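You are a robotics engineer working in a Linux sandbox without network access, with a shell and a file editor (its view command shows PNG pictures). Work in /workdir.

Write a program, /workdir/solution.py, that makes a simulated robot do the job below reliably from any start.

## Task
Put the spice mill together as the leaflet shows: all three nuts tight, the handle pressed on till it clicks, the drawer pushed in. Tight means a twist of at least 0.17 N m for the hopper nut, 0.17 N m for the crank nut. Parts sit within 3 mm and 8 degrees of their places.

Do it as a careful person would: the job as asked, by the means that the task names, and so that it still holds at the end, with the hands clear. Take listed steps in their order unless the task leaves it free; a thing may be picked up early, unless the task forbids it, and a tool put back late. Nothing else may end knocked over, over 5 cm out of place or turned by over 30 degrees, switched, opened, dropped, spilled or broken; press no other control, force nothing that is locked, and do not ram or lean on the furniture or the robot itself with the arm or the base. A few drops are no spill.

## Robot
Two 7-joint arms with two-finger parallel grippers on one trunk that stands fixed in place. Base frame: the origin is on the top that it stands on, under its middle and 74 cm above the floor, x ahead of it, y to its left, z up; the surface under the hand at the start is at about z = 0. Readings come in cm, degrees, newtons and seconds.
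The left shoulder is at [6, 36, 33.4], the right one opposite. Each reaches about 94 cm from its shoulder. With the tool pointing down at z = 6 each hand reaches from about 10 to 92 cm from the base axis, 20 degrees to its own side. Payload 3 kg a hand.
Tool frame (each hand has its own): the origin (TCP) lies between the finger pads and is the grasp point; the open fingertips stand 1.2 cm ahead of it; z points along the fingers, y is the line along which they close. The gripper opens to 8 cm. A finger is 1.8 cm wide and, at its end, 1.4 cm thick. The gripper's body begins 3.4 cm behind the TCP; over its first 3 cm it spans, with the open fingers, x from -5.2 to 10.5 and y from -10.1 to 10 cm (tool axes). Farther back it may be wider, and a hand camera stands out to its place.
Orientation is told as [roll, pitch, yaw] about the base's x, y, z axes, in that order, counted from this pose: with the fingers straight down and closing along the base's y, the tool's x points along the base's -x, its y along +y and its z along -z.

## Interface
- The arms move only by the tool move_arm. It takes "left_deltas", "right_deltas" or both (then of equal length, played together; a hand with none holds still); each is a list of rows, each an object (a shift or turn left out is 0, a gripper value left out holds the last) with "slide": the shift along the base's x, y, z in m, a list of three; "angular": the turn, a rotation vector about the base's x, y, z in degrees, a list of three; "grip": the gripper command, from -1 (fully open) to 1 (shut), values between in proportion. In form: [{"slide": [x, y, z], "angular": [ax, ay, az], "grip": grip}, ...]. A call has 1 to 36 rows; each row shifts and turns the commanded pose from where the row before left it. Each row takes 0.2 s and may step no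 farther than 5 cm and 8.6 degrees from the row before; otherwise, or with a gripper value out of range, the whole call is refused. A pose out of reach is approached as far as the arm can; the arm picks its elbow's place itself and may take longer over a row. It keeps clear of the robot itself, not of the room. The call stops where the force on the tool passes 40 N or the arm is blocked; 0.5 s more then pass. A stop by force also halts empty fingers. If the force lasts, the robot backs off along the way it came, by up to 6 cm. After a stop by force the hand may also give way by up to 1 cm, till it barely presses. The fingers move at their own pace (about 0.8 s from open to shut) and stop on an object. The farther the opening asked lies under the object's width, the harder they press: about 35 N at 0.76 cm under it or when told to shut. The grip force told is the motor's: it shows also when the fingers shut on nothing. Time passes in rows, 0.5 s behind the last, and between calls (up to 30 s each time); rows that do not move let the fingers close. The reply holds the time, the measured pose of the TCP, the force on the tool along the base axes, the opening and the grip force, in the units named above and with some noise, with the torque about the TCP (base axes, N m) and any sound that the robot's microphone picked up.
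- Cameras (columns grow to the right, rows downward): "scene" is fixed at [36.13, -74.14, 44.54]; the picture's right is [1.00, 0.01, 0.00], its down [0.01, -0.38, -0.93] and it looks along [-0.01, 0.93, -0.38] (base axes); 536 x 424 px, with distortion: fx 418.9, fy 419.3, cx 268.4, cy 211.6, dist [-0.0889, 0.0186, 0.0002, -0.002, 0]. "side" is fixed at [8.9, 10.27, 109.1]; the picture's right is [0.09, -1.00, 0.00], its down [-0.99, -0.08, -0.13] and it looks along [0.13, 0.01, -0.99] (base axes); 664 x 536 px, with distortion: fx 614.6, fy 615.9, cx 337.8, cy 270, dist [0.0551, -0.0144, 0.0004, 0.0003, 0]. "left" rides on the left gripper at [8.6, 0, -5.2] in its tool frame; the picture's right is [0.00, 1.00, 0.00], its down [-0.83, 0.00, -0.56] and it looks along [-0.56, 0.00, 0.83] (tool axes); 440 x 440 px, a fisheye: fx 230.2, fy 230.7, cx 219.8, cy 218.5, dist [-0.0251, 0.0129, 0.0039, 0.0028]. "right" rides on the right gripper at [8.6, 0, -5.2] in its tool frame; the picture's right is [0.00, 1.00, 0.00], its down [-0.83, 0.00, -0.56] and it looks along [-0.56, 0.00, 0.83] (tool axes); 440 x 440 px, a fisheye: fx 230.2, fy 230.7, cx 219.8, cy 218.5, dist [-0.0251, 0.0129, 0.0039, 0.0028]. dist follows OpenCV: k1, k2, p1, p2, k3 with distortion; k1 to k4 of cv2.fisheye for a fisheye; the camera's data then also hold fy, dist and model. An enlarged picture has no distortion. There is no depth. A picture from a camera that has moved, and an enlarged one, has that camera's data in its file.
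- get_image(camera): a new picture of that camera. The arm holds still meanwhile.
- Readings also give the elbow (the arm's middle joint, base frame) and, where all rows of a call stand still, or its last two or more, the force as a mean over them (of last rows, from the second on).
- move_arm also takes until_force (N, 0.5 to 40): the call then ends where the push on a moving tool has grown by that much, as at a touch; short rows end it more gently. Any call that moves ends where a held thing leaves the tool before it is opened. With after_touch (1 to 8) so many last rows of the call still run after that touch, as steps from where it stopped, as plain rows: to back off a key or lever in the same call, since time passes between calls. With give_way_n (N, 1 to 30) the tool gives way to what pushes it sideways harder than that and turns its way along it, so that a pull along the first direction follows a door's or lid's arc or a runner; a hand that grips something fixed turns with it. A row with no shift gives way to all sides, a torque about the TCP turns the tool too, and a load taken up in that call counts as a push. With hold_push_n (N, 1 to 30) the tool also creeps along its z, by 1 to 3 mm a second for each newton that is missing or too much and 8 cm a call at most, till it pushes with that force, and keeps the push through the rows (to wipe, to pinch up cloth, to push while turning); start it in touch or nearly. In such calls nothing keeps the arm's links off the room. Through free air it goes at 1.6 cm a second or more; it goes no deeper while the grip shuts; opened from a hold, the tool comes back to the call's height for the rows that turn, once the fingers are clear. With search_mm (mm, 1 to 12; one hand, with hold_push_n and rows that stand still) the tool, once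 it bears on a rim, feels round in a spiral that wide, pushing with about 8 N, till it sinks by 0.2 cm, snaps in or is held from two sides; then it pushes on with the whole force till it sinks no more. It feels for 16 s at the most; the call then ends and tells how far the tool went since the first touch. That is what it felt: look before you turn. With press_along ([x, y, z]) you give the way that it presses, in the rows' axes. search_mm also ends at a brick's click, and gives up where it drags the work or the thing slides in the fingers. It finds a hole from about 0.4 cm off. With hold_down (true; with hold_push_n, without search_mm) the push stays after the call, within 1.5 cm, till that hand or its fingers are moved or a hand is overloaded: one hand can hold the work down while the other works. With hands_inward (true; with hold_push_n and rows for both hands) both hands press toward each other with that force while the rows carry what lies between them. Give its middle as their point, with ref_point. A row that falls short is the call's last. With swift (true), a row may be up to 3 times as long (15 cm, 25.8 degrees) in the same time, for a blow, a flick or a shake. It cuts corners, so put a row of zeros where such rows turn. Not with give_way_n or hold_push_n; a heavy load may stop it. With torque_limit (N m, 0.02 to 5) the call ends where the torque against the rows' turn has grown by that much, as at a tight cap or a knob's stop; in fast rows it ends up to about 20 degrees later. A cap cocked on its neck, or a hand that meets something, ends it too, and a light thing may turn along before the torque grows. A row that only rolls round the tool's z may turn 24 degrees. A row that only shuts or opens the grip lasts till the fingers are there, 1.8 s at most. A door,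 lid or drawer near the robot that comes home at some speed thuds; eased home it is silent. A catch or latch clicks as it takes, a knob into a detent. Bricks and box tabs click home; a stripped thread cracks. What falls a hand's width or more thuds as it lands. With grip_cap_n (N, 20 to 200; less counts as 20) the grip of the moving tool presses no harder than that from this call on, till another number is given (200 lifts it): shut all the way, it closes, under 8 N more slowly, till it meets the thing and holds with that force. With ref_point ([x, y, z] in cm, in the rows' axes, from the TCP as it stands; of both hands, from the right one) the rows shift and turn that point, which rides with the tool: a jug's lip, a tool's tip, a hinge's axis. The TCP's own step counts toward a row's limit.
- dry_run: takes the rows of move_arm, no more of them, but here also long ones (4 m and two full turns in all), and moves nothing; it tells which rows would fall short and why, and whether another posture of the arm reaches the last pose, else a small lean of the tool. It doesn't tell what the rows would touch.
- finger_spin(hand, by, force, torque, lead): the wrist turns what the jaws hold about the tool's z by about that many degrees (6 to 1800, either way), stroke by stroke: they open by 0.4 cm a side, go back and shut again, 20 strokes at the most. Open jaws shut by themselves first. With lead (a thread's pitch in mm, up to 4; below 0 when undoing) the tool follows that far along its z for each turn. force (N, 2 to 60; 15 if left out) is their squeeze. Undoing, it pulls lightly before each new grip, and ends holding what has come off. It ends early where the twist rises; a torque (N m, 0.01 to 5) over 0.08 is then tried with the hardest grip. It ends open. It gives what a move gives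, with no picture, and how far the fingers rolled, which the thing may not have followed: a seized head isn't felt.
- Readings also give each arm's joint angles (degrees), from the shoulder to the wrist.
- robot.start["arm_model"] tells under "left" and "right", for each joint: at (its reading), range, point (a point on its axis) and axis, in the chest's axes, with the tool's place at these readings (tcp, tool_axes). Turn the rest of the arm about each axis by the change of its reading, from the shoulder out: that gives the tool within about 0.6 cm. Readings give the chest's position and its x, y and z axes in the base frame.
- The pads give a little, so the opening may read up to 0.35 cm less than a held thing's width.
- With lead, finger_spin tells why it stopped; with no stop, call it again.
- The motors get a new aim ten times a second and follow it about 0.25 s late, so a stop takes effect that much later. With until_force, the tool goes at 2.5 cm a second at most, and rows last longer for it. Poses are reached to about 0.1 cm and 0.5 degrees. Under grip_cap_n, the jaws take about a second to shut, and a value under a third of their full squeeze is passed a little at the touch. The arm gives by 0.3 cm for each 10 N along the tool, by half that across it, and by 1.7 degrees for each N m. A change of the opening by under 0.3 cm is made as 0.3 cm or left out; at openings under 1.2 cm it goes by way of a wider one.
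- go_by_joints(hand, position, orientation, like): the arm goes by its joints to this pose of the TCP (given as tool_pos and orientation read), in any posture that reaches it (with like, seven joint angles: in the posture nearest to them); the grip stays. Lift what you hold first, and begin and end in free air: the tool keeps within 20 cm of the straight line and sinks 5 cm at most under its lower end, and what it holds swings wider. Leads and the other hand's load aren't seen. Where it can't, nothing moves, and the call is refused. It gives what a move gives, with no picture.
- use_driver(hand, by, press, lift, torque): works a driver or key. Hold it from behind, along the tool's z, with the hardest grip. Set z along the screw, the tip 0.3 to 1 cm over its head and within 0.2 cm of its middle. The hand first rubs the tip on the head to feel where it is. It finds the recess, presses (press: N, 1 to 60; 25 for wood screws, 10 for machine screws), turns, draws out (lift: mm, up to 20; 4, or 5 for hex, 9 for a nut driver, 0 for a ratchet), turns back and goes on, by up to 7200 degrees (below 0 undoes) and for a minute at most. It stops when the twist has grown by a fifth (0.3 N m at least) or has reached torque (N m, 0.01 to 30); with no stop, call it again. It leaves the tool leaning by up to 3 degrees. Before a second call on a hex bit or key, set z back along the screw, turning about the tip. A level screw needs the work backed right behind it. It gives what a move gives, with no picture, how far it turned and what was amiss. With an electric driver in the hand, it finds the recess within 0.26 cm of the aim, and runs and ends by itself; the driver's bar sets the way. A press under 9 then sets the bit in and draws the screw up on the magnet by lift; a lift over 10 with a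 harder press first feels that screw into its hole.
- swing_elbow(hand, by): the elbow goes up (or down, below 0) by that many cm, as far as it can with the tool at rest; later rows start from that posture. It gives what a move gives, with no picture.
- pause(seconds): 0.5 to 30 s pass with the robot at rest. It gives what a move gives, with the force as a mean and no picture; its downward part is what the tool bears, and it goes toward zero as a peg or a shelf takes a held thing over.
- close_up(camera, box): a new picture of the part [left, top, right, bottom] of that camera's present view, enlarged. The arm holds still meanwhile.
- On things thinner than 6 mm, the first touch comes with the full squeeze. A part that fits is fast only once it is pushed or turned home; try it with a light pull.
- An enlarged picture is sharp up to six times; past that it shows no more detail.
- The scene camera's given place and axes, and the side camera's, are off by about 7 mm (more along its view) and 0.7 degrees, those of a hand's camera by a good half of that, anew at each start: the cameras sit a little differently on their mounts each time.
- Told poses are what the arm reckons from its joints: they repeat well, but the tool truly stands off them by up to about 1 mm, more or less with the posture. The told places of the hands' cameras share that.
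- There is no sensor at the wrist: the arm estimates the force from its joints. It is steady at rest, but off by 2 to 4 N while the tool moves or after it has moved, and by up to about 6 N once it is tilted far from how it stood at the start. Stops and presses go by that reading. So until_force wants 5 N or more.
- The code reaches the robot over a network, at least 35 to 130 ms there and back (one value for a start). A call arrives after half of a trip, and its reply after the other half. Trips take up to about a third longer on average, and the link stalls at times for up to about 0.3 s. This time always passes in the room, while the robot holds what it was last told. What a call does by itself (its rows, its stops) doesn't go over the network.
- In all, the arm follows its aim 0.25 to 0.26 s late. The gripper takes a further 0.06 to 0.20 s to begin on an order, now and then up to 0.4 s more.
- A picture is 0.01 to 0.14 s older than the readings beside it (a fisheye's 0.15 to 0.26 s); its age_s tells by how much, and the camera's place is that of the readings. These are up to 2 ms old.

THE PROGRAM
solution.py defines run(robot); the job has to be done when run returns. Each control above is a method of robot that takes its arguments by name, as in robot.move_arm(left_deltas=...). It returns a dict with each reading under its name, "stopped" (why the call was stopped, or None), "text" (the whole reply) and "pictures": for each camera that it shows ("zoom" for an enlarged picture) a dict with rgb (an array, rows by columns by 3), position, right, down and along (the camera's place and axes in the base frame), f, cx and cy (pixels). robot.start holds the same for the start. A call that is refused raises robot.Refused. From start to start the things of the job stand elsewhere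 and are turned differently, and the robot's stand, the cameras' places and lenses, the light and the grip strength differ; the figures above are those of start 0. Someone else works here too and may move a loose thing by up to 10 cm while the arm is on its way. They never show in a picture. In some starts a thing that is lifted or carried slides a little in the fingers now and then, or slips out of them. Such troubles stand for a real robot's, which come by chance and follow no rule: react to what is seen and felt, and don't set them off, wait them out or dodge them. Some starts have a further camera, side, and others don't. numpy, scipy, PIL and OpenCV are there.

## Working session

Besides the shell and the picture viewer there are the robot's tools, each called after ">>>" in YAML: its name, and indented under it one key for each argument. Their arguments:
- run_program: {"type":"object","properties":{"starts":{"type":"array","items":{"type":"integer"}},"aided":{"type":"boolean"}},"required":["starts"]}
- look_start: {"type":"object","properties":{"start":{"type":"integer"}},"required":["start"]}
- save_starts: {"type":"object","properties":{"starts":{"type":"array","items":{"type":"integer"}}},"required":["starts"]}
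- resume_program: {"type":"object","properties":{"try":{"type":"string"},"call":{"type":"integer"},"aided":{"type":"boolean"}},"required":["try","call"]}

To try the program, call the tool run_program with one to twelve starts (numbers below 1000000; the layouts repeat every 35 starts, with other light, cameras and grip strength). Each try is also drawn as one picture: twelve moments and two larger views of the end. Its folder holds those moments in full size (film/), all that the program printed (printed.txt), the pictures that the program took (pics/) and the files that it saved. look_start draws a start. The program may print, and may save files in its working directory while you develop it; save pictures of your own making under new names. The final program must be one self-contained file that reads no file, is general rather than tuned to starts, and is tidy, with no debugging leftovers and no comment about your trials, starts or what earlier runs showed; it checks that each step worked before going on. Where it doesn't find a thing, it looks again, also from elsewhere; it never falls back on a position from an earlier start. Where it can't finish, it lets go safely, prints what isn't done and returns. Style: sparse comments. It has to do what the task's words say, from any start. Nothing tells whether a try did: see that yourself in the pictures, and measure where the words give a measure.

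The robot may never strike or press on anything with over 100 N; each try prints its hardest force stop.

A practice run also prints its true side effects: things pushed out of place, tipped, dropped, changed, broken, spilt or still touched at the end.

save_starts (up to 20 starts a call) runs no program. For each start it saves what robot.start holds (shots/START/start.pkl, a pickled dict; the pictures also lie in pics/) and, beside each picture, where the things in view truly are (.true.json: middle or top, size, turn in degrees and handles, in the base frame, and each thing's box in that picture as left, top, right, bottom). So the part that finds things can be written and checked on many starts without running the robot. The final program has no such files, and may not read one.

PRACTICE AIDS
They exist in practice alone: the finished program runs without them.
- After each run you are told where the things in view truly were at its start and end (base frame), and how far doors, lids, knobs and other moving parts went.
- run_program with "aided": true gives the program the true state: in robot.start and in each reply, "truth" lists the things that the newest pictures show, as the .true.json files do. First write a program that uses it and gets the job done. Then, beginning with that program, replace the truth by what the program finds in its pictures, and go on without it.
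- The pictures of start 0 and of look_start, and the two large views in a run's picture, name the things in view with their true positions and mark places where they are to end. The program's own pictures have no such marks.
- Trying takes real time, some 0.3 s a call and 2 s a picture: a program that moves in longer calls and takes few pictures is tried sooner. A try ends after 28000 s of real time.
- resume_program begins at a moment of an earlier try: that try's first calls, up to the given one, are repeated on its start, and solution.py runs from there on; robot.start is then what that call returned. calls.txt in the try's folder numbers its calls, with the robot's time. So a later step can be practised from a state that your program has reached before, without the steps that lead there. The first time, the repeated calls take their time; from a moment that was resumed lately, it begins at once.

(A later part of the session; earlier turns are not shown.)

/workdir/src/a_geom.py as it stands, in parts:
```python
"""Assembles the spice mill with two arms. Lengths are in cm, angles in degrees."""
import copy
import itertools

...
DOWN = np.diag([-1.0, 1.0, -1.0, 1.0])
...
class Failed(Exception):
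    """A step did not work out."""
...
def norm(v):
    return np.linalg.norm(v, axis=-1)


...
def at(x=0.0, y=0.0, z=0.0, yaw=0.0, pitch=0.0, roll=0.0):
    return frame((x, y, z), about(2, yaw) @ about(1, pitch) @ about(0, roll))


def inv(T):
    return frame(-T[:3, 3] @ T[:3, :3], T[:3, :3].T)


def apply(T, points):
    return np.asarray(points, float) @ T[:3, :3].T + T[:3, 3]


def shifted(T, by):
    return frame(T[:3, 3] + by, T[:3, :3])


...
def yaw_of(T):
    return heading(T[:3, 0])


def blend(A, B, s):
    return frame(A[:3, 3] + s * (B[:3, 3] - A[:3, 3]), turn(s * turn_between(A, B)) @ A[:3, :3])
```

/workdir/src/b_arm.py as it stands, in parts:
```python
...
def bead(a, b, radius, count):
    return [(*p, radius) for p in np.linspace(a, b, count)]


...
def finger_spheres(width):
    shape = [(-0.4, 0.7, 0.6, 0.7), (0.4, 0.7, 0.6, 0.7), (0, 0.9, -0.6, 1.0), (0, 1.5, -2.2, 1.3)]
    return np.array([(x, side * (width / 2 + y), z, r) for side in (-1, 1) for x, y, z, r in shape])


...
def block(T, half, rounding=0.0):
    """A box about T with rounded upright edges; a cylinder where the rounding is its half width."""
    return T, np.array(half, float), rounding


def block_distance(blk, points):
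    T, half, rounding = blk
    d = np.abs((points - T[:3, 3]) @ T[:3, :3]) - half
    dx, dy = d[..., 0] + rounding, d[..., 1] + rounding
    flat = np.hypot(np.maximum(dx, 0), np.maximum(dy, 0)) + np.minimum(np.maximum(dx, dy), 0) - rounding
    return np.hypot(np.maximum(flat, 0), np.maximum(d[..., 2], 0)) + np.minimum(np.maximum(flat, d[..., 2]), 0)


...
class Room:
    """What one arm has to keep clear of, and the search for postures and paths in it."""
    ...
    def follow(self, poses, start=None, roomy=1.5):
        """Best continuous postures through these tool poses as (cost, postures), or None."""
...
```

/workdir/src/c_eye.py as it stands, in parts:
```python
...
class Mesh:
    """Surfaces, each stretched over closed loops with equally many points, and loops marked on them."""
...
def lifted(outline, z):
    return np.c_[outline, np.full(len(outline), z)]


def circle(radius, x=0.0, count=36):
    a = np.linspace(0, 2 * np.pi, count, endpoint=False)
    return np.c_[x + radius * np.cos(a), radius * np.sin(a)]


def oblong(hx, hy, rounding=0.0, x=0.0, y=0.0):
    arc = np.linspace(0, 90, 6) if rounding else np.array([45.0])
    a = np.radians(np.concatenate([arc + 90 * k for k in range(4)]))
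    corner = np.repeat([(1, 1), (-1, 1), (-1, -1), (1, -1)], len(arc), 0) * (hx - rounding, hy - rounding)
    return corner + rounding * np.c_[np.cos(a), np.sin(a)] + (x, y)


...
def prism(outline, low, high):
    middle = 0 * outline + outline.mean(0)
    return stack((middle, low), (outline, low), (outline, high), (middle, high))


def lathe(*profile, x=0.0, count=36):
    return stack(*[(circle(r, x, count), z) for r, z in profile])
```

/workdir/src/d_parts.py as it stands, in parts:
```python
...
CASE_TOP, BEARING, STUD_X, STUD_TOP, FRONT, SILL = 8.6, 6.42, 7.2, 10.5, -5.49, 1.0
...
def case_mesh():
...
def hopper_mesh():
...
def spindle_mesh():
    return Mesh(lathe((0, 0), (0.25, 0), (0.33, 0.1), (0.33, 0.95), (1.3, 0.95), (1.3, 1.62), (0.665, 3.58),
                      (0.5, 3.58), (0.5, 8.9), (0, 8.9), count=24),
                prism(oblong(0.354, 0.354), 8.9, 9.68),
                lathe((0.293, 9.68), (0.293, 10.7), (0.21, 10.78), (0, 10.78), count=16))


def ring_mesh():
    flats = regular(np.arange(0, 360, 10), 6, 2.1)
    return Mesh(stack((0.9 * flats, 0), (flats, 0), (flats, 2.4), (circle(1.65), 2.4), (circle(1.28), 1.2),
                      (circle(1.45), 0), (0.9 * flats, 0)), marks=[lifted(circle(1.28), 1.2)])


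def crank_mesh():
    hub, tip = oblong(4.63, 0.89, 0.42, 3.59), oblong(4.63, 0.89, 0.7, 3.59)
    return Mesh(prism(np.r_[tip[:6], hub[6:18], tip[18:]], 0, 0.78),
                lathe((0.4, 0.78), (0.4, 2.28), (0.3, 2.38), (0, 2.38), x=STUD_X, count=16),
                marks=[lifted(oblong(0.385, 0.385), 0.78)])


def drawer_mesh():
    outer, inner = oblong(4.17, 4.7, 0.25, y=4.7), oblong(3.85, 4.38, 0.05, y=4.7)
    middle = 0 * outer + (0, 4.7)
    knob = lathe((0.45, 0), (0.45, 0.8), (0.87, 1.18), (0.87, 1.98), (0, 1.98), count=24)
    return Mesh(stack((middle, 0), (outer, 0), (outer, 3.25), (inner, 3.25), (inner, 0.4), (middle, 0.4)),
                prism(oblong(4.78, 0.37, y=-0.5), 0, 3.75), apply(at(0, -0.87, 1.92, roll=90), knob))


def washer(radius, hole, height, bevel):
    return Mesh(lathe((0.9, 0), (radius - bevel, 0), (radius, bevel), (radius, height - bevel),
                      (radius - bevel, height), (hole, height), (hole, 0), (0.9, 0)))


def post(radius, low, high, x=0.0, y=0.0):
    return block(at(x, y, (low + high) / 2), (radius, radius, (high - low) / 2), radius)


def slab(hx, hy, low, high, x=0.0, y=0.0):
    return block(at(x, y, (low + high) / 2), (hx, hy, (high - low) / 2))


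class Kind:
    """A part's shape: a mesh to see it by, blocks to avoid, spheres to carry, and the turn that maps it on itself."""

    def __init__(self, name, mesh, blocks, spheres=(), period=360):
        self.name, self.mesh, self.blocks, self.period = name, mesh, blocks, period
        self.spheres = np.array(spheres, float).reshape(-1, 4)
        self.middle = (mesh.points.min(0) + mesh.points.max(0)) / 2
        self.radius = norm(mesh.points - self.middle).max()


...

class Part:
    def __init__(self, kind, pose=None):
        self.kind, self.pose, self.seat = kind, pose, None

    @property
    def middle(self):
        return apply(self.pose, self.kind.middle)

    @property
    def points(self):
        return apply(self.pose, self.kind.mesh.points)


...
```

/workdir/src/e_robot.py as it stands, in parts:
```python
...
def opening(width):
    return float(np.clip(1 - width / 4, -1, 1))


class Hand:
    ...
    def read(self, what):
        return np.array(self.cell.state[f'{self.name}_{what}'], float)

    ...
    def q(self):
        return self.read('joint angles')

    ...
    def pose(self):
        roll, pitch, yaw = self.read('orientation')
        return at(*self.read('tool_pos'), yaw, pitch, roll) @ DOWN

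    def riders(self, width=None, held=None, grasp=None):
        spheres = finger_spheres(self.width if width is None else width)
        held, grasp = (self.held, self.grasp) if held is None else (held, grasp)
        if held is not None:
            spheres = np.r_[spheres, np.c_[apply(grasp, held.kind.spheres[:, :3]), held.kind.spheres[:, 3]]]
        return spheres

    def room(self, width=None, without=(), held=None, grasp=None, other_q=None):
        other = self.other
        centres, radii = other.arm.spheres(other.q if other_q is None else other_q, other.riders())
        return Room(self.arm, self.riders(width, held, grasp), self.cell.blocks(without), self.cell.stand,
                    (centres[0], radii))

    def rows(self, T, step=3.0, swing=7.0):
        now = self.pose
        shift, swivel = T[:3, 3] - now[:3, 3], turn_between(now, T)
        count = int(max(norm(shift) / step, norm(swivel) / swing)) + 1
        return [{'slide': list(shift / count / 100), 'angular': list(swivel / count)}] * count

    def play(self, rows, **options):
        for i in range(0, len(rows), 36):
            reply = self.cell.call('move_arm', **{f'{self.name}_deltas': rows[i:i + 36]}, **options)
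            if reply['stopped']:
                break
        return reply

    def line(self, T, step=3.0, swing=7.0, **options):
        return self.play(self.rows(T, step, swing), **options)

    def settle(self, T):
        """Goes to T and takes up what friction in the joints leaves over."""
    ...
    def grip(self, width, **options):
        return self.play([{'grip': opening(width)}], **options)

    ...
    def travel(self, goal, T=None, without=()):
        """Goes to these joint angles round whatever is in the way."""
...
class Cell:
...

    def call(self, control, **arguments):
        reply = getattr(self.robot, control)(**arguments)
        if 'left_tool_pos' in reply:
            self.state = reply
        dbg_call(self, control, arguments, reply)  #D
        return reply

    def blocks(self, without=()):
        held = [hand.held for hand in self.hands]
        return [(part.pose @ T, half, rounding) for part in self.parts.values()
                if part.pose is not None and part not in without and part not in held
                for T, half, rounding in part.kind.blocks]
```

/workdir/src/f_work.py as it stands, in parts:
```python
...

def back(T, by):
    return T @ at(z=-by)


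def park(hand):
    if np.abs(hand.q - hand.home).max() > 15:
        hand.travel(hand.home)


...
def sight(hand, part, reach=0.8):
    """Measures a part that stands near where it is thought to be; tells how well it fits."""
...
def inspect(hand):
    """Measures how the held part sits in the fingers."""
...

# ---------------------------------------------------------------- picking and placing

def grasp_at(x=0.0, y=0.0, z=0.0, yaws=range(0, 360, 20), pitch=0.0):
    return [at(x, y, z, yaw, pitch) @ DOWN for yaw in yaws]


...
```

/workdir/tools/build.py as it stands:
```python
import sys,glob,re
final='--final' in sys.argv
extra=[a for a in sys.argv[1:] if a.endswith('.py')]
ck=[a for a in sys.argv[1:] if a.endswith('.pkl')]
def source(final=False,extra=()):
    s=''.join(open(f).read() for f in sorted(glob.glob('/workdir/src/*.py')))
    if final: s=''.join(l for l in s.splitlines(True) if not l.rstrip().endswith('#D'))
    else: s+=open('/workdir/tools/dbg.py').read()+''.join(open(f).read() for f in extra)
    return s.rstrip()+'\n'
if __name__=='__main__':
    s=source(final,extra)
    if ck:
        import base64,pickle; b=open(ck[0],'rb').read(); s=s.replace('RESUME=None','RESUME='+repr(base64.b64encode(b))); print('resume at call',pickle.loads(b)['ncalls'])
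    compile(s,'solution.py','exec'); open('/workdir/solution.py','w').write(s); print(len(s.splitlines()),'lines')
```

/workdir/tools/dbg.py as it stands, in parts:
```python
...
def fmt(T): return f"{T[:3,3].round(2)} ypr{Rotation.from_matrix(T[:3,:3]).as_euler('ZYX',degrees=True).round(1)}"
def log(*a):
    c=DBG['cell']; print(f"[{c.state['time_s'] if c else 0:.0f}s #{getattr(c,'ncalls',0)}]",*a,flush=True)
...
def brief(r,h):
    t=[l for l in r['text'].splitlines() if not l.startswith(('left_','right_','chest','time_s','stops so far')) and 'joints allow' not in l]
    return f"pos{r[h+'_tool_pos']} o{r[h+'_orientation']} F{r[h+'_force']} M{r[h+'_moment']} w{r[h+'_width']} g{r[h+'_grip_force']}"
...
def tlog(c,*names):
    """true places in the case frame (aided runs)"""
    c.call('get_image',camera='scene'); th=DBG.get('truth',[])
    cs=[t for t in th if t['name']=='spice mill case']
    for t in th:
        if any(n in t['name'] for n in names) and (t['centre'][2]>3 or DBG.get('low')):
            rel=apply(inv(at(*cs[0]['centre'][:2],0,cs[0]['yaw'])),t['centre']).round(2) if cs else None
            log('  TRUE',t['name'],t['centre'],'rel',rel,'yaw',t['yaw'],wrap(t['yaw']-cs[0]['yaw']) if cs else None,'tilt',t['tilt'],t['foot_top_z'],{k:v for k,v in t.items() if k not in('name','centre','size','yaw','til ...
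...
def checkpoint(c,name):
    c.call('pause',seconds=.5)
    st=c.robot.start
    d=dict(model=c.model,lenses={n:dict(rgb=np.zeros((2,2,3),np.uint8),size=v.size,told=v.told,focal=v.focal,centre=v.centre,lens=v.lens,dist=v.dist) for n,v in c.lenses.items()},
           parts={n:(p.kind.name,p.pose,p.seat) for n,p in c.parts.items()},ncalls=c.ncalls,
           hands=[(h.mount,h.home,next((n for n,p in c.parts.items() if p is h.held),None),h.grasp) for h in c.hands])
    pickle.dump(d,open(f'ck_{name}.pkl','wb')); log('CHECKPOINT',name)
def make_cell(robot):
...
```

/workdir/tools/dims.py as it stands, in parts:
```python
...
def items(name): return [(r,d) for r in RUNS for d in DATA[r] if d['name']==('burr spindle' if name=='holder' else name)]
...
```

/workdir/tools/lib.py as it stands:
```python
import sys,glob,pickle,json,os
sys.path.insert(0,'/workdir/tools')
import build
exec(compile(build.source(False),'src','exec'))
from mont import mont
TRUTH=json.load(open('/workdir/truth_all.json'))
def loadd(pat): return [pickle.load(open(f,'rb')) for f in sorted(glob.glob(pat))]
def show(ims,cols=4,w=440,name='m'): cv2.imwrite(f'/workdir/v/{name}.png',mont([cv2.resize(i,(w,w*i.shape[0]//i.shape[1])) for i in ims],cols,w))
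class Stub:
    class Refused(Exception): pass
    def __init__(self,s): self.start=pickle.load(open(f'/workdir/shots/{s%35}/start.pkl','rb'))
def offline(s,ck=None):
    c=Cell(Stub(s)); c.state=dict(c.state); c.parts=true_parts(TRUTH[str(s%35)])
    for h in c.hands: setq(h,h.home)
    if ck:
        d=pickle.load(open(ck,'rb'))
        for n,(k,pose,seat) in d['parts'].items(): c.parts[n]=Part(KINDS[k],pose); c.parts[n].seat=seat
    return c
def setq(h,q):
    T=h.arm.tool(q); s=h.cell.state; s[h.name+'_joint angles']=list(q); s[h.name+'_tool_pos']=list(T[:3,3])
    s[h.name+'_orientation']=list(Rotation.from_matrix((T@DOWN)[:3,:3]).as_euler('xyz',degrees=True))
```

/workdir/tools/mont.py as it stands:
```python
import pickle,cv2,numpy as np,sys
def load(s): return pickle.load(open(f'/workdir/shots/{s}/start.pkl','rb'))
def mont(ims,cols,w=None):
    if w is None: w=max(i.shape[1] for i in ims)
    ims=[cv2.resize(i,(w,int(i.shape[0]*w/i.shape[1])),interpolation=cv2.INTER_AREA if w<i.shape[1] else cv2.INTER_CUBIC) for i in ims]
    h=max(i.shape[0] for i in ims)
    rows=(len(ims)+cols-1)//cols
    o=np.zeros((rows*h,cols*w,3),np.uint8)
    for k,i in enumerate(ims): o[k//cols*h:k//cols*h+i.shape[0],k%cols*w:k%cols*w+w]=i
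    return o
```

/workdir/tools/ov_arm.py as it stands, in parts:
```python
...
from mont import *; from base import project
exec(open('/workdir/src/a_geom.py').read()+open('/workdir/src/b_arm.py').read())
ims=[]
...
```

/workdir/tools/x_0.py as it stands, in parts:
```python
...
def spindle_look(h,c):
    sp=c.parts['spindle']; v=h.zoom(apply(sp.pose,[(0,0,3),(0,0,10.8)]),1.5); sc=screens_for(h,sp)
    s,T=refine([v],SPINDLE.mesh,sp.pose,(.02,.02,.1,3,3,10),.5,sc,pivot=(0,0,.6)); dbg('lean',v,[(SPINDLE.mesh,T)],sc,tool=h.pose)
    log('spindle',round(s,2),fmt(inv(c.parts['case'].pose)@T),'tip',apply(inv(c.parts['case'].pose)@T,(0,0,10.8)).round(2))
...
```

```bash
cd /workdir; grep -il crack runs/01[678]*/printed.txt
cat > /tmp/t.py <<'E'
from lib import *
import time
c=offline(18); h=c.hands[1]; p=c.parts['hopper nut']
room=h.room(4,(p,))
t=time.time()
for G in grasp_at(z=1.35):
    T=p.pose@G; r=room.follow([back(T,7),shifted(T,.3*Z)])
print((time.time()-t)/18)
E
cd tools; OMP_NUM_THREADS=1 PYTHONPATH=. python3 /tmp/t.py; cat ../start0/pics/000_left.json | head -30; python3 - <<'E'
import json
T=json.load(open('/workdir/truth_all.json'))
print(T['0'][:2])
import numpy as np
for n in sorted({t['name'] for t in T['0']}):
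    a=np.array([t['centre'] for s in T.values() for t in s if t['name']==n]); print(n,len(a),a.min(0),a.max(0))
E
```

```text
{"position": [46.12, 27.69, 42.91], "right": [0.0019, 1.0, 0.0018], "down": [0.8272, -0.0026, 0.562], "along": [0.562, 0.0005, -0.8272], "f": 230.2, "cx": 219.8, "cy": 218.5, "fy": 230.7, "dist": [-0.0251, 0.0129, 0.0039, 0.0028], "model": "fisheye", "age_s": 0.23}[{'name': 'burr ring', 'centre': [16.7, 17.1, 1.2], 'size': [4.2, 4.8, 2.4], 'yaw': -110.0, 'tilt': 0, 'foot_top_z': [0.0, 2.4]}, {'name': 'burr spindle', 'centre': [41.6, 27.1, 6.2], 'size': [2.6, 2.6, 10.8], 'yaw': -83.0, 'tilt': 0, 'foot_top_z': [0.8, 11.6]}]
burr ring 35 [11.1 -8.7  1.2] [61.5 56.5  1.2]
burr spindle 35 [26.8 -4.8  6.2] [48.2 38.2  6.2]
crank handle 35 [  5.  -61.7   1.3] [51.  -1.   1.3]
crank nut 35 [  8.8 -62.    1. ] [51.1 10.3  1. ]
hopper nut 70 [  3.5 -52.1   0.7] [48.7 13.8  0.7]
mill crank 35 [  5.3 -51.7   1.2] [54.1 11.8  1.2]
mill drawer 35 [ 15.  -51.1   1.9] [45.6  3.1  1.9]
mill hopper 35 [10.6 -8.   2.3] [52.  64.8  2.3]
mill leaflet 35 [ 58.4 -21.1  13.3] [64.2 22.7 13.3]
spice mill case 35 [ 17.3 -14.2   5.3] [42.3 19.1  5.3]
spindle collar 35 [12.7 -4.1  0.6] [59.1 55.7  0.6]
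spindle holder 32 [27.6 -4.8  0.9] [48.2 38.2  0.9]Traceback (most recent call last):
  File "/tmp/t.py", line 1, in <module>
    from lib import *
  File "/workdir/tools/lib.py", line 4, in <module>
    exec(compile(build.source(False),'src','exec'))
    ~~~~^^^^^^^^^^^^^^^^^^^^^^^^^^^^^^^^^^^^^^^^^^^
  File "src", line 5, in <module>
    from mont import mont
    ^^^^^^^^^^
ModuleNotFoundError: No module named 'cv2'
```

View /workdir/runs/018_start18/film.png

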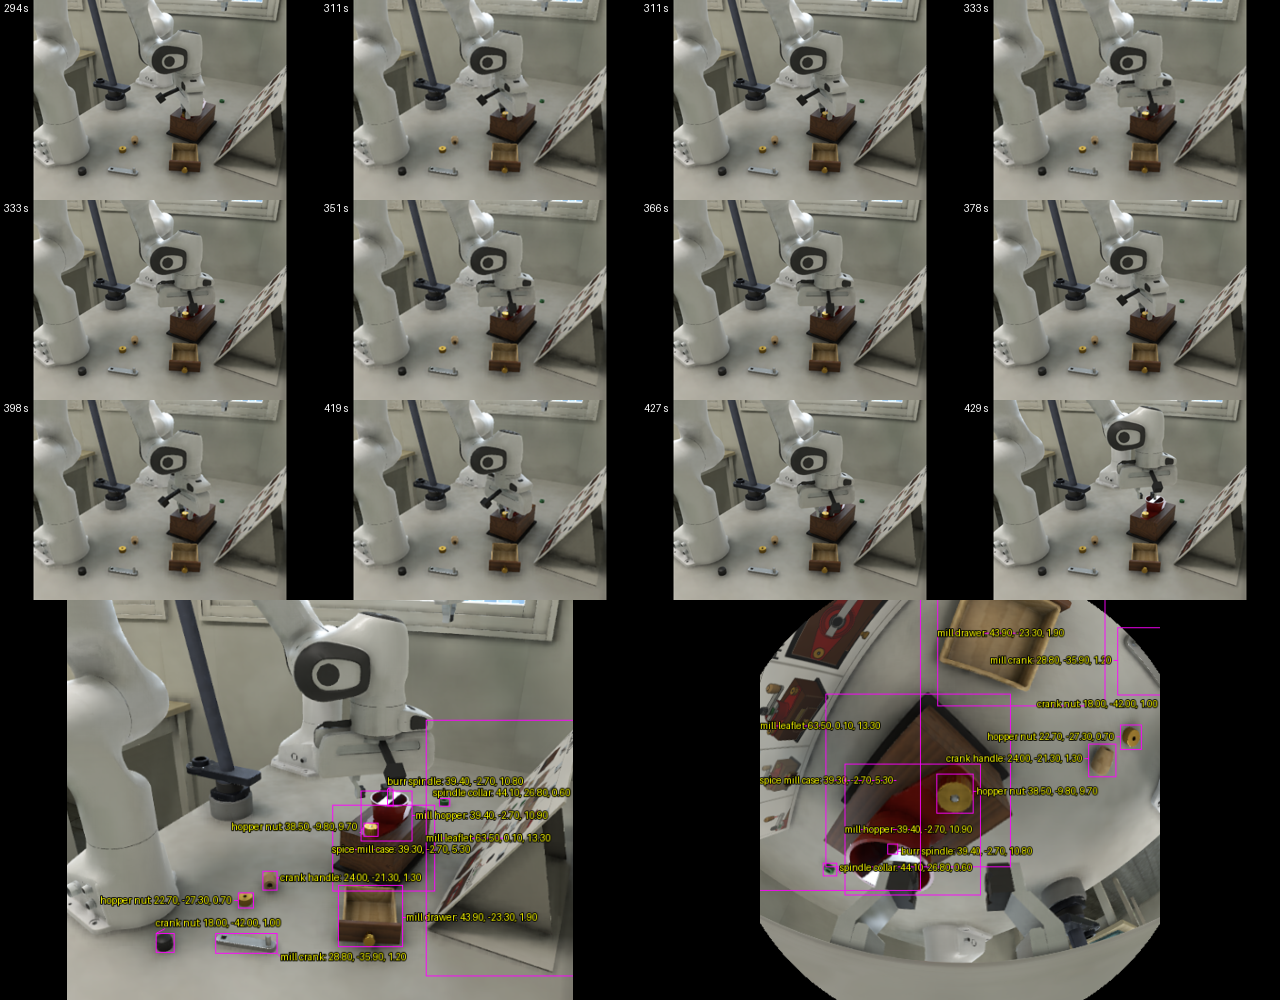

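```bash
cd /workdir; python3 - <<'E'
import re
p='src/d_parts.py'; s=open(p).read()
a=s.index('class Kind:'); b=s.index('class Part:')
s=s[:a]+'''def across(width, z, yaws=range(0, 360, 20), x=0.0, y=0.0):
    """Holds (frame, width): the pads meet at the frame's origin, closing along its y."""
    return [(at(x, y, z, yaw), width) for yaw in yaws]


def endwise(width):
    return [(at(z=width / 2, roll=roll), width) for roll in (90, -90)]


class Kind:
    """A part's shape and how it is handled.

    The mesh is to see it by, the blocks to avoid it and the spheres to carry it. A turn by period maps it on
    itself (0: any turn). It is fitted by one of its holds and may be shifted about by the spare ones too.
    Besides upright it can lie in the rests given as (pitch, roll).
    """

    def __init__(self, name, mesh, blocks, spheres=(), period=360, holds=(), spare=(), rests=()):
        self.name, self.mesh, self.blocks, self.period = name, mesh, blocks, period
        self.holds, self.spare = list(holds), list(spare)
        self.spheres = np.array(spheres, float).reshape(-1, 4)
        self.middle = (mesh.points.min(0) + mesh.points.max(0)) / 2
        self.radius = norm(mesh.points - self.middle).max()
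        self.rests = []
        for pitch, roll in ((0, 0), *rests):
            T = at(pitch=pitch, roll=roll)
            self.rests.append(shifted(T, -np.r_[apply(T, self.middle)[:2], apply(T, mesh.points)[:, 2].min()]))


CASE = Kind('case', case_mesh(),
            [slab(9.5, 6.6, 0, SILL), slab(8.7, 5.5, 0, CASE_TOP), post(0.3, 8, STUD_TOP, STUD_X),
             post(0.3, 8, STUD_TOP, -STUD_X)])
HOLDER = Kind('holder', Mesh(prism(oblong(3, 3), 0, 1.8)), [slab(3, 3, 0, 1.8)], period=90)
SPINDLE = Kind('spindle', spindle_mesh(), [post(1.3, 1, 3), post(0.5, 0, 9), post(0.35, 9, 10.8)],
               [(0, 0, 1.5, 1.5)] + bead((0, 0, 4), (0, 0, 10), 0.7, 4), 90,
               across(1.0, 7.65, range(0, 360, 30)), rests=[(96.3, 0)])
RING = Kind('burr ring', ring_mesh(), [post(2.4, 0, 2.4)], [(*p, 1.2, 1.2) for p in circle(1.3, count=6)], 60,
            across(4.2, 1.75, range(30, 360, 60)), endwise(2.4), [(90, 0), (180, 0)])
HOPPER = Kind('hopper', hopper_mesh(), [slab(8.7, 1.9, 0, 0.5), slab(5.5, 2.8, 0, 0.5), post(3.6, 0, 4.5)],
              [(0, 0, 3.3, 3.3)] + [(x, y, 1, 1) for x in (-7.8, -5.5, 5.5, 7.8) for y in (-1, 1)], 180,
              across(1.8, 4.3, (0, 180)) + across(7.0, 4.4), rests=[(0, 99.5), (180, 0)])
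NUT = Kind('hopper nut', washer(1.25, 0.32, 1.3, 0.07), [post(1.25, 0, 1.3)], [(0, 0, 1.2, 1.2)], 0,
           across(2.4, 1.0), rests=[(90, 0)])
COLLAR = Kind('collar', washer(1.2, 0.535, 1.1, 0.06), [post(1.2, 0, 1.1)], [(0, 0, 1.2, 1.2)], 0,
              across(2.35, 1.0), rests=[(90, 0)])
CRANK = Kind('crank', crank_mesh(), [slab(4.65, 0.9, 0, 0.8, 3.6), post(0.4, 0, 2.4, STUD_X)],
             bead((-0.2, 0, 0.9), (7.4, 0, 0.9), 0.9, 6), 360, across(1.78, 1.0, (0, 180), x=1.6),
             across(1.78, 0.5, (0, 180), x=4) + across(0.8, 1.9, (60, 90, 120, 240, 270, 300), x=STUD_X),
             [(0, 90), (0, -90), (-11.4, 180)])
CAP = Kind('crank nut', Mesh(lathe((0, 1.4), (0.32, 1.4), (0.32, 0), (1.25, 0), (1.25, 1.24), (1.11, 1.68),
                                   (0.65, 1.9), (0, 2.0)), marks=[lifted(circle(1.11), 1.68)]),
           [post(1.25, 0, 2)], [(0, 0, 1.25, 1.25)], 0, across(2.4, 1.0), rests=[(90, 0), (180, 0)])
HANDLE = Kind('handle', Mesh(lathe((0, 1.7), (0.41, 1.7), (0.41, 0), (0.96, 0), (1.21, 0.8), (1.315, 1.9),
                                   (1.3, 3.0), (0.77, 3.5), (0, 3.52))),
              [post(1.3, 0, 3.5)], [(0, 0, 1.2, 1.15), (0, 0, 2.3, 1.25)], 0,
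              across(2.6, 2.3), endwise(3.5), [(94, 0), (180, 0)])
DRAWER = Kind('drawer', drawer_mesh(),
              [slab(4.2, 4.7, 0, 3.3, y=4.7), slab(4.8, 0.45, 0, 3.8, y=-0.45), slab(0.9, 1, 1, 2.8, y=-1.9)],
              [(x, y, 1.8, 1.8) for x in (-3, 0, 3) for y in (0.5, 3, 5.5, 8)], 360,
              across(1.74, 1.92, (90, 270), y=-2.45),
              across(0.32, 2.5, (90, 270), 4, 3.5) + across(0.32, 2.5, (90, 270), -4, 3.5)
              + across(0.32, 2.5, (0, 180), 0, 9.24), [(90, 0), (-90, 0), (180, 0)])
LEAFLET = Kind('leaflet', Mesh(apply(at(roll=54.5), prism(oblong(21, 16.2, y=16.2), -0.3, 0))),
               [block(at(roll=54.5) @ at(0, 16.2, -1), (21.5, 16.6, 1.4)), slab(15, 5, 0, 12, y=15),
                slab(150, 5, 0, 150, y=27)])


'''+s[b:]
s=s.replace('''    def __init__(self, kind, pose=None):
        self.kind, self.pose, self.seat = kind, pose, None
''','''    """A thing on the table; once it is fitted, seat is its pose on the case."""

    def __init__(self, kind, pose=None):
        self.kind, self.pose, self.seat = kind, pose, None
''')
open(p,'w').write(s)

p='src/f_work.py'; s=open(p).read()
s=s[:s.index('# ---------------------------------------------------------------- picking')].rstrip()+'\n'
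open('src/f_look.py','w').write(s)
import os; os.remove(p)
E
cat > src/g_move.py <<'E'


# ---------------------------------------------------------------- picking and placing

Move = collections.namedtuple('Move', 'cost hand grasp width q_from goal q_to')
# How a part is brought to the case: its seats there, the pitches of the grasp, and the tool's poses at a seat.
Fitting = collections.namedtuple('Fitting', 'seats pitches way')


def grasps(holds, pitches):
    return [(hold @ at(pitch=pitch) @ DOWN @ at(z=-0.35), width) for hold, width in holds for pitch in pitches]


def off_table(grasp, *poses):
    """The grasp, raised on the part till the fingertips clear the table with the part at each of these poses."""
    for pose in poses:
        T = pose @ grasp
        lowest = T[2, 3] + 1.2 * T[2, 2] - 0.9 * abs(T[2, 0]) - 3 * abs(T[2, 1])
        grasp = inv(pose) @ shifted(T, max(0, 0.15 - lowest) * Z)
    return grasp


def turned(seat, period):
    return [seat @ at(yaw=a) for a in range(0, 360, period or 20)]


def spread(width):
    return min(width + 1.6, 8)


def lift_off(part, T):
    return shifted(T, 5 * Z) if part.kind is SPINDLE else shifted(back(T, 4), Z)


def reach_for(room, part, T):
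    """Cost and postures for reaching to T at the table and away again, or None."""
    if T[2, 2] < -0.2 and abs(T[2, 1]) < 0.15:
        return room.follow([back(T, 6), shifted(T, 0.3 * Z), lift_off(part, T)])


def plan_fitting(cell, part, pose, fitting):
    """The best way to take the part from this pose straight to the case, or None."""
    case, moves = cell.case.pose, []
    for hand in cell.hands:
        rooms, at_seat = {}, {}
        for grasp, width in grasps(part.kind.holds, fitting.pitches):
            room = rooms.setdefault(width, hand.room(spread(width), (part,), alone=True))
            grasp = off_table(grasp, pose)
            pick = reach_for(room, part, pose @ grasp)
            for seat in fitting.seats if pick else ():
                key = (width, *(seat @ grasp).round(2).ravel())
                if key not in at_seat:
                    at_seat[key] = room.follow(fitting.way(case @ seat @ grasp))
                if at_seat[key]:
                    cost, postures = at_seat[key]
                    cost += pick[0] + norm(pick[1][-1] - postures[0]) / 250 + 1 + grasp[2, 2] + width / 10
                    moves.append(Move(cost, hand, grasp, width, pick[1][0], seat, postures[0]))
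    return min(moves, key=lambda move: move.cost, default=None)


def free_spots(cell, part):
    """A few places on the table with room for the part and a hand."""
    spots = np.array([(x, y, 0) for x in range(16, 50, 2) for y in range(-40, 42, 2)], float)
    room = np.min([block_distance(blk, spots + h * Z) + (3 if blk[0][2, 3] + blk[1][2] < 2.6 else 0)
                   for blk in cell.blocks((part,)) + cell.stand for h in (1, 8)], 0) - part.kind.radius
    worth = np.where(room > 4.5, np.minimum(room, 11) - norm(spots - part.middle) / 12, -np.inf)
    while np.isfinite(worth.max()):
        spot = spots[worth.argmax()]
        yield spot
        worth[norm(spots - spot) < 14] = -np.inf


def plan_shifts(cell, part, pose):
    """Ways to set the part down elsewhere and no less upright."""
    kind = part.kind
    rests = [rest for rest in sorted(kind.rests, key=lambda T: -T[2, 2]) if rest[2, 2] > pose[2, 2] - 0.3]
    picks = []
    for hand in cell.hands:
        for grasp, width in grasps(kind.holds + kind.spare, range(0, 360, 10)):
            if (pose @ grasp)[2, 2] < -0.2:
                room = hand.room(spread(width), (part,), alone=True)
                pick = reach_for(room, part, pose @ off_table(grasp, pose))
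                if pick:
                    picks.append((pick[0] + 1 + (pose @ grasp)[2, 2], hand, grasp, width, room))
    picks.sort(key=lambda pick: pick[0])
    for rest, spot in itertools.product(rests, list(itertools.islice(free_spots(cell, part), 4))):
        moves = []
        usable = [p for p in picks if (rest @ p[2])[2, 2] < -0.2 and abs((rest @ p[2])[2, 1]) < 0.15]
        for _, hand, grasp, width, room in usable[:8]:
            grasp = off_table(grasp, pose, rest)
            pick = reach_for(room, part, pose @ grasp)
            for goal in (at(*spot, yaw) @ rest for yaw in range(0, 360, 30) if pick):
                put = reach_for(room, part, goal @ grasp)
                if put:
                    cost = pick[0] + put[0] + norm(pick[1][-1] - put[1][-1]) / 250
                    moves.append(Move(cost, hand, grasp, width, pick[1][0], goal, put[1][-1]))
        yield from sorted(moves, key=lambda move: move.cost)[:2]


def plan_shift(cell, part, pose, fitting, depth):
    """A move on the table after which the part can be fitted with at most depth more such moves."""
    for move in itertools.islice(plan_shifts(cell, part, pose), 10):
        if plan_shift(cell, part, move.goal, fitting, depth - 1) if depth else \
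                plan_fitting(cell, part, move.goal, fitting):
            return move


def take(part, move):
    hand = move.hand
    park(hand.other)
    hand.grip(spread(move.width))
    hand.travel(move.q_from, back(part.pose @ move.grasp, 6))
    if sight(hand, part) < SURE:
        raise Failed(f'the {part.kind.name} is not where it was')
    T = part.pose @ move.grasp
    hand.line(back(T, 3))
    hand.line(T, 0.5, until_force=12)
    hand.settle(T)
    hand.grip(0)
    log('gripped', brief(hand.cell.state, hand.name))  #D
    if abs(hand.width - move.width) > 0.3:
        raise Failed(f'the fingers missed the {part.kind.name}')
    hand.held, hand.grasp = part, inv(hand.pose) @ part.pose
    hand.grasp[1, 3] = inv(move.grasp)[1, 3]
    hand.line(lift_off(part, hand.pose), 1.5)
    inspect(hand)


def let_go(hand, width, seat=None):
    part, hand.held = hand.held, None
    part.seat, part.pose = seat, hand.pose @ hand.grasp if seat is None else hand.cell.case.pose @ seat
    hand.grip(width)


def put(part, move):
    hand = move.hand
    hand.travel(move.q_to, lift_off(part, move.goal @ move.grasp))
    inspect(hand)
    T = move.goal @ inv(hand.grasp)
    hand.line(shifted(T, Z))
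    hand.line(shifted(T, -0.1 * Z), 0.2, until_force=6)
    log('put', brief(hand.cell.state, hand.name))  #D
    let_go(hand, spread(move.width))
    part.pose = move.goal
    hand.line(back(hand.pose, 6))


def fetch(cell, part, fitting):
    """Brings the part over its seat, setting it down on the way if it needs another grasp."""
    for _ in range(5):
        move = plan_fitting(cell, part, part.pose, fitting)
        if move:
            log('fit plan', part.kind.name, move.hand.name, round(move.cost, 2), move.width, fmt(move.grasp @ DOWN))  #D
            take(part, move)
            move.hand.travel(move.q_to, fitting.way(cell.case.pose @ move.goal @ move.grasp)[0])
            return move
        move = next(filter(None, (plan_shift(cell, part, part.pose, fitting, depth) for depth in range(3))), None)
        if not move:
            break
        log('shift plan', part.kind.name, move.hand.name, round(move.cost, 2), fmt(part.pose @ move.grasp @ DOWN), fmt(move.goal))  #D
        take(part, move)
        put(part, move)
    raise Failed(f'no way to bring the {part.kind.name} to its place')


def seat_pose(hand, seat):
    return hand.cell.case.pose @ seat @ inv(hand.grasp)


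def line_up(hand, seat, offset):
    """Holds the part at this offset from its seat, going by pictures of both."""
    for reach in (0.8, 0.4):
        sight(hand, hand.cell.case, reach)
        inspect(hand)
        hand.settle(shifted(seat_pose(hand, seat), offset))
    log('aligned', brief(hand.cell.state, hand.name))  #D


def height_over(hand, seat):
    return hand.pose[2, 3] - seat_pose(hand, seat)[2, 3]


def feel_in(hand, seat, height, slack=0.2):
    """Lowers the held part to this height over its seat, feeling round where it bears on a rim."""
    hand.line(shifted(seat_pose(hand, seat), (height - 0.15) * Z), 0.15, until_force=6)
    log('lowered', round(height_over(hand, seat), 2), brief(hand.cell.state, hand.name))  #D
    for _ in range(2):
        if height_over(hand, seat) > height + slack:
            hand.play([{}] * 5, hold_push_n=8, search_mm=3, press_along=[0, 0, -1])
            log('felt', round(height_over(hand, seat), 2), brief(hand.cell.state, hand.name))  #D
    return height_over(hand, seat) <= height + slack
E
python3 - <<'E'
p='/workdir/src/a_geom.py'; s=open(p).read()
s=s.replace('import copy\n','import collections\nimport copy\n'); open(p,'w').write(s)
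p='/workdir/src/e_robot.py'; s=open(p).read()
s=s.replace('''    def riders(self, width=None, held=None, grasp=None):
        spheres = finger_spheres(self.width if width is None else width)
        held, grasp = (self.held, self.grasp) if held is None else (held, grasp)
        if held is not None:
            spheres = np.r_[spheres, np.c_[apply(grasp, held.kind.spheres[:, :3]), held.kind.spheres[:, 3]]]
        return spheres

    def room(self, width=None, without=(), held=None, grasp=None, other_q=None):
        other = self.other
        centres, radii = other.arm.spheres(other.q if other_q is None else other_q, other.riders())
        return Room(self.arm, self.riders(width, held, grasp), self.cell.blocks(without), self.cell.stand,
                    (centres[0], radii))
''','''    def riders(self, width=None):
        spheres = finger_spheres(self.width if width is None else width)
        if self.held:
            load = self.held.kind.spheres
            spheres = np.r_[spheres, np.c_[apply(self.grasp, load[:, :3]), load[:, 3]]]
        return spheres

    def room(self, width=None, without=(), alone=False):
        """This arm's room; alone: as it will be once the other arm is parked."""
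        other = self.other
        centres, radii = other.arm.spheres(other.home if alone else other.q, other.riders())
        return Room(self.arm, self.riders(width), self.cell.blocks(without), self.cell.stand, (centres[0], radii))
''')
s=s.replace('''    def call(self, control''','''    @property
    def case(self):
        return self.parts['case']

    def call(self, control''')
open(p,'w').write(s)
p='/workdir/src/f_look.py'; s=open(p).read()
s=s.replace('def back(T, by):','SURE = 0.42\n\n\ndef back(T, by):'); open(p,'w').write(s)
E
cat > src/h_steps.py <<'E'


# ---------------------------------------------------------------- the steps

def from_above(high, low=0.0):
    return lambda T: [shifted(T, high * Z), shifted(T, (low + 0.4) * Z)]


def drop_in(cell, part, seat, pitches, high, near, low=0.0):
    """Lowers the part on its seat from above, and returns the move with the part still in the hand."""
    move = fetch(cell, part, Fitting(turned(seat, part.kind.period), pitches, from_above(high, low)))
    line_up(move.hand, move.goal, near * Z)
    if not feel_in(move.hand, move.goal, low):
        raise Failed(f'the {part.kind.name} does not go in')
    return move


def leave(move, rise=6):
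    hand = move.hand
    let_go(hand, min(move.width + 1, 8), move.goal)
    hand.line(shifted(back(hand.pose, rise - 2), 2 * Z))


def fit_spindle(cell, part):
    leave(drop_in(cell, part, at(z=BEARING - 0.95), (0, 20, -20, 70), 5, 1.5))


def fit_ring(cell, part):
    leave(drop_in(cell, part, at(z=6.95), (45,), 10.5, 2.3, 1.2), 8)


def fit_hopper(cell, part):
    leave(drop_in(cell, part, at(z=CASE_TOP), (0, 20), 9, 3.7))


def fit_collar(cell, part):
    leave(drop_in(cell, part, at(z=13.1), (0, 20), 5.5, 3.6))


def roll(angle, step):
    count = int(abs(angle) / step - 1e-6) + 1
    return [{'angular': [0, 0, angle / count]}] * count


def stroke_poses(T, swing):
    return [T @ at(yaw=a) for a in (-swing, swing)]


def set_nut(cell, part, seat, start, swing):
    """Sets a nut on the start of its thread, this high over its seat."""
    def way(T):
        return [shifted(T, 4 * Z), *stroke_poses(shifted(T, 0.4 * Z), swing)]

    move = fetch(cell, part, Fitting(turned(seat, 0), (0,), way))
    line_up(move.hand, move.goal, 1.9 * Z)
    if not feel_in(move.hand, move.goal, start, 0.25):
        raise Failed(f'the {part.kind.name} does not find its thread')
    return move


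def tighten(hand, middle, start, swing):
    """Runs the nut down in strokes about the tool's pose middle, and turns it till the pads slip."""
    done, middle = 0.0, middle.copy()

    def regrip():
        hand.play([{'grip': opening(3.3)}] + roll((yaw_of(middle) + swing - yaw_of(hand.pose) + 30) % 360 - 30, 22))
        goal = shifted(middle, max(start - done / 3600, 0) * Z) @ at(yaw=-swing)
        return hand.rows(blend(hand.pose, goal, 0.7))

    def twists():
        return np.array([hand.play(roll(-5, 5))[f'{hand.name}_moment'][2] for _ in range(12)])

    while done < 3600 * start + 900:
        reply = hand.play(regrip() + [{'grip': 1}] + roll(-2 * swing, 15), torque_limit=0.45)
        done += (yaw_of(middle) + swing - yaw_of(hand.pose) + 30) % 360 - 30
        log('stroke', round(done), brief(hand.cell.state, hand.name))  #D
        if reply['stopped'] or done > 3600 * start + 450:
            hand.play(regrip())
            idle = twists()
            hand.play(regrip() + [{'grip': 1}])
            felt = twists()
            log('twists', idle.mean().round(2), (felt - idle.mean()).round(2))  #D
            if np.sort(felt)[-3:].mean() - idle.mean() > 0.2:
                return True
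        else:
            middle[:2, 3] += 0.4 * (hand.pose - middle)[:2, 3]
    return False
E
cat > tools/x_2.py <<'E'
def run(robot):
    c=make_cell(robot); L,R=c.hands; P=c.parts; h=R
    if h.held: let_go(h,3.3,at(STUD_X,0,9.1))
    else:
        h.grip(3.3); n=min((p for p in P.values() if p.kind is NUT),key=lambda p:norm(p.middle-h.pose[:3,3])); n.seat=at(STUD_X,0,9.1); n.pose=c.case.pose@n.seat
    h.line(back(h.pose,7))
    log({n:fmt(p.pose) for n,p in P.items()})
    fit_collar(c,P['collar']); tlog(c,'collar','spindle'); checkpoint(c,'collar')
    p=P['crank']
    m=fetch(c,p,Fitting(turned(P['spindle'].seat@at(z=8.9),90),(0,),from_above(4))); h=m.hand
    line_up(h,m.goal,2.3*Z); spindle_look(h,c); checkpoint(c,'crankover')
    feel_in(h,m.goal,0); inspect(h); tlog(c,'mill crank','spindle')
    leave(m); tlog(c,'mill crank','spindle'); sight(h,p); checkpoint(c,'crank')
    p=P['crank nut']
    m=set_nut(c,p,at(z=15.15),.6,60); h=m.hand; tlog(c,'crank','spindle'); checkpoint(c,'capon')
E
python3 tools/build.py tools/x_0.py tools/x_2.py runs/016_start18/ck_snug.pkl
cat > tools/t_plan.py <<'E'
from lib import *
import time
c=offline(18,'/workdir/runs/016_start18/ck_snug.pkl'); P=c.parts
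for n,f in (('collar',Fitting(turned(at(z=13.1),0),(0,20),from_above(5.5))),('crank',Fitting(turned(at(z=14.37),90),(0,),from_above(4))),('crank nut',Fitting(turned(at(z=15.15),0),(0,),from_above(4))),('handle',Fitting(turned(at(7.2,0,15.15),0),(0,),from_above(4)))):
    t=time.time(); p=P[n]; m=plan_fitting(c,p,p.pose,f); print(n,m and (m.hand.name,m.cost),time.time()-t)
    if not m:
        m=plan_shift(c,p,p.pose,f,0); print(' shift',m and (m.hand.name,m.cost,fmt(p.pose@m.grasp@DOWN),fmt(m.goal),fmt(m.goal@m.grasp@DOWN)),time.time()-t)
E
cd tools; OMP_NUM_THREADS=1 python3 t_plan.py
```

```text
resume at call 220
1369 lines
collar ('left', np.float64(1.2592113084649939)) 0.6390166282653809
crank ('right', np.float64(4.8247602126754385)) 0.0523834228515625
crank nut None 0.15790796279907227
 shift ('right', np.float64(1.5453122312093024), '[ 18.12 -42.24   1.61] ypr[-63.  50.  -0.]', '[ 42. -40.   0.] ypr[60.  0.  0.]', '[ 42.21 -40.17   1.61] ypr[-40.  50.  -0.]') 4.34125280380249
handle None 0.006998300552368164
 shift None 6.66270899772644
```

```bash
cd /workdir/tools; cat > t_b.py <<'E'
from lib import *
c=offline(18,'/workdir/runs/016_start18/ck_snug.pkl'); P=c.parts; p=P['handle']; pose=p.pose; kind=HANDLE
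for hand in c.hands:
    room=hand.room(4.2,(p,),alone=True)
    for G,w in grasps(across(2.6,2.3,(0,180)),range(0,360,10)):
        T=pose@off_table(G,pose)
        if T[2,2]<-.2 and G[2,2]<-.2:
            r=reach_for(room,p,T)
            puts=[reach_for(room,p,at(36,-25,0,y)@off_table(G,pose,at())) for y in range(0,360,30)]
            print(hand.name,fmt(T@DOWN),fmt(G@DOWN),r and round(r[0],1),[q and float(round(q[0],1)) for q in puts])
E
OMP_NUM_THREADS=1 python3 t_b.py
```

```text
left [ 23.62 -20.73   1.61] ypr[124.  24.   0.] [-0.33  0.    2.42] ypr[  0. -70.   0.] 0.5 [None, None, None, None, None, None, None, None, None, None, None, None]
left [ 23.59 -20.69   1.65] ypr[124.  34.   0.] [-0.3   0.    2.47] ypr[  0. -60.   0.] 1.2 [None, None, None, None, None, None, None, None, None, None, None, None]
left [ 23.56 -20.65   1.64] ypr[124.  44.   0.] [-0.27  0.    2.52] ypr[  0. -50.   0.] 1.7 [None, None, None, None, None, None, None, None, None, None, None, None]
left [ 23.54 -20.61   1.58] ypr[124.  54.   0.] [-0.22  0.    2.57] ypr[  0. -40.   0.] None [None, None, None, None, None, None, None, None, None, None, None, None]
left [ 23.52 -20.59   1.48] ypr[124.  64.   0.] [-0.18  0.    2.6 ] ypr[  0. -30.   0.] None [0.4, 0.9, None, None, None, None, None, None, None, None, None, 0.8]
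left [ 23.51 -20.57   1.35] ypr[124.  74.   0.] [-0.12  0.    2.63] ypr[  0. -20.   0.] None [0.1, 0.2, 2.1, 1.9, None, 1.4, None, 1.3, 0.8, None, None, 0.7]
left [ 23.51 -20.57   1.35] ypr[-56. -74.   0.] [-0.12  0.    2.63] ypr[180.  20.   0.] None [0.1, 0.0, 0.3, 1.7, None, 1.4, 0.2, 0.2, 0.8, None, None, 0.7]
left [ 23.52 -20.59   1.48] ypr[-56. -64.   0.] [-0.17  0.    2.6 ] ypr[180.  30.   0.] None [0.2, 0.1, 0.2, None, None, 3.5, 0.7, 0.7, 1.6, None, None, 0.8]
left [ 23.54 -20.61   1.58] ypr[-56. -54.   0.] [-0.22  0.    2.57] ypr[180.  40.   0.] None [None, 0.5, 1.5, None, None, None, 1.7, 1.5, None, None, None, 2.1]
left [ 23.56 -20.65   1.64] ypr[-56. -44.   0.] [-0.27  0.    2.52] ypr[180.  50.   0.] None [1.5, None, None, None, None, None, None, None, None, None, None, 1.9]
left [ 23.59 -20.69   1.65] ypr[-56. -34.   0.] [-0.3   0.    2.47] ypr[180.  60.   0.] None [None, None, None, None, None, None, None, None, None, None, None, 2.5]
left [ 23.62 -20.73   1.61] ypr[-56. -24.   0.] [-0.33  0.    2.42] ypr[180.  70.   0.] 0.5 [None, None, None, None, None, None, None, None, None, None, None, None]
right [ 23.62 -20.73   1.61] ypr[124.  24.   0.] [-0.33  0.    2.42] ypr[  0. -70.   0.] 2.9 [None, None, None, None, None, None, None, None, None, None, None, None]
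right [ 23.59 -20.69   1.65] ypr[124.  34.   0.] [-0.3   0.    2.47] ypr[  0. -60.   0.] 1.9 [None, None, None, None, None, None, None, None, None, None, None, None]
right [ 23.56 -20.65   1.64] ypr[124.  44.   0.] [-0.27  0.    2.52] ypr[  0. -50.   0.] 0.4 [None, None, None, None, None, None, None, None, None, None, None, None]
right [ 23.54 -20.61   1.58] ypr[124.  54.   0.] [-0.22  0.    2.57] ypr[  0. -40.   0.] None [None, None, None, None, None, None, None, None, None, None, None, None]
right [ 23.52 -20.59   1.48] ypr[124.  64.   0.] [-0.18  0.    2.6 ] ypr[  0. -30.   0.] None [3.4, 4.9, 3.4, 2.9, None, None, None, None, None, None, None, 2.4]
right [ 23.51 -20.57   1.35] ypr[124.  74.   0.] [-0.12  0.    2.63] ypr[  0. -20.   0.] None [2.3, 2.1, 2.0, 3.5, None, 1.6, None, 1.3, 1.1, None, None, 2.3]
right [ 23.51 -20.57   1.35] ypr[-56. -74.   0.] [-0.12  0.    2.63] ypr[180.  20.   0.] None [1.8, 2.1, 2.0, 3.5, None, 1.6, 0.2, 0.2, 0.8, None, None, 2.4]
right [ 23.52 -20.59   1.48] ypr[-56. -64.   0.] [-0.17  0.    2.6 ] ypr[180.  30.   0.] None [3.2, 4.9, 1.6, 3.3, None, 1.9, 0.7, 0.6, 1.4, None, None, 3.1]
right [ 23.54 -20.61   1.58] ypr[-56. -54.   0.] [-0.22  0.    2.57] ypr[180.  40.   0.] None [6.6, None, 3.5, 2.6, None, None, 1.5, 1.3, None, None, None, 2.4]
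right [ 23.56 -20.65   1.64] ypr[-56. -44.   0.] [-0.27  0.    2.52] ypr[180.  50.   0.] None [4.1, None, 2.5, 2.4, None, None, None, None, None, None, None, 3.7]
right [ 23.59 -20.69   1.65] ypr[-56. -34.   0.] [-0.3   0.    2.47] ypr[180.  60.   0.] None [None, None, None, None, None, None, None, None, None, None, None, 3.1]
right [ 23.62 -20.73   1.61] ypr[-56. -24.   0.] [-0.33  0.    2.42] ypr[180.  70.   0.] 2.9 [None, None, None, None, None, None, None, None, None, None, None, None]
```

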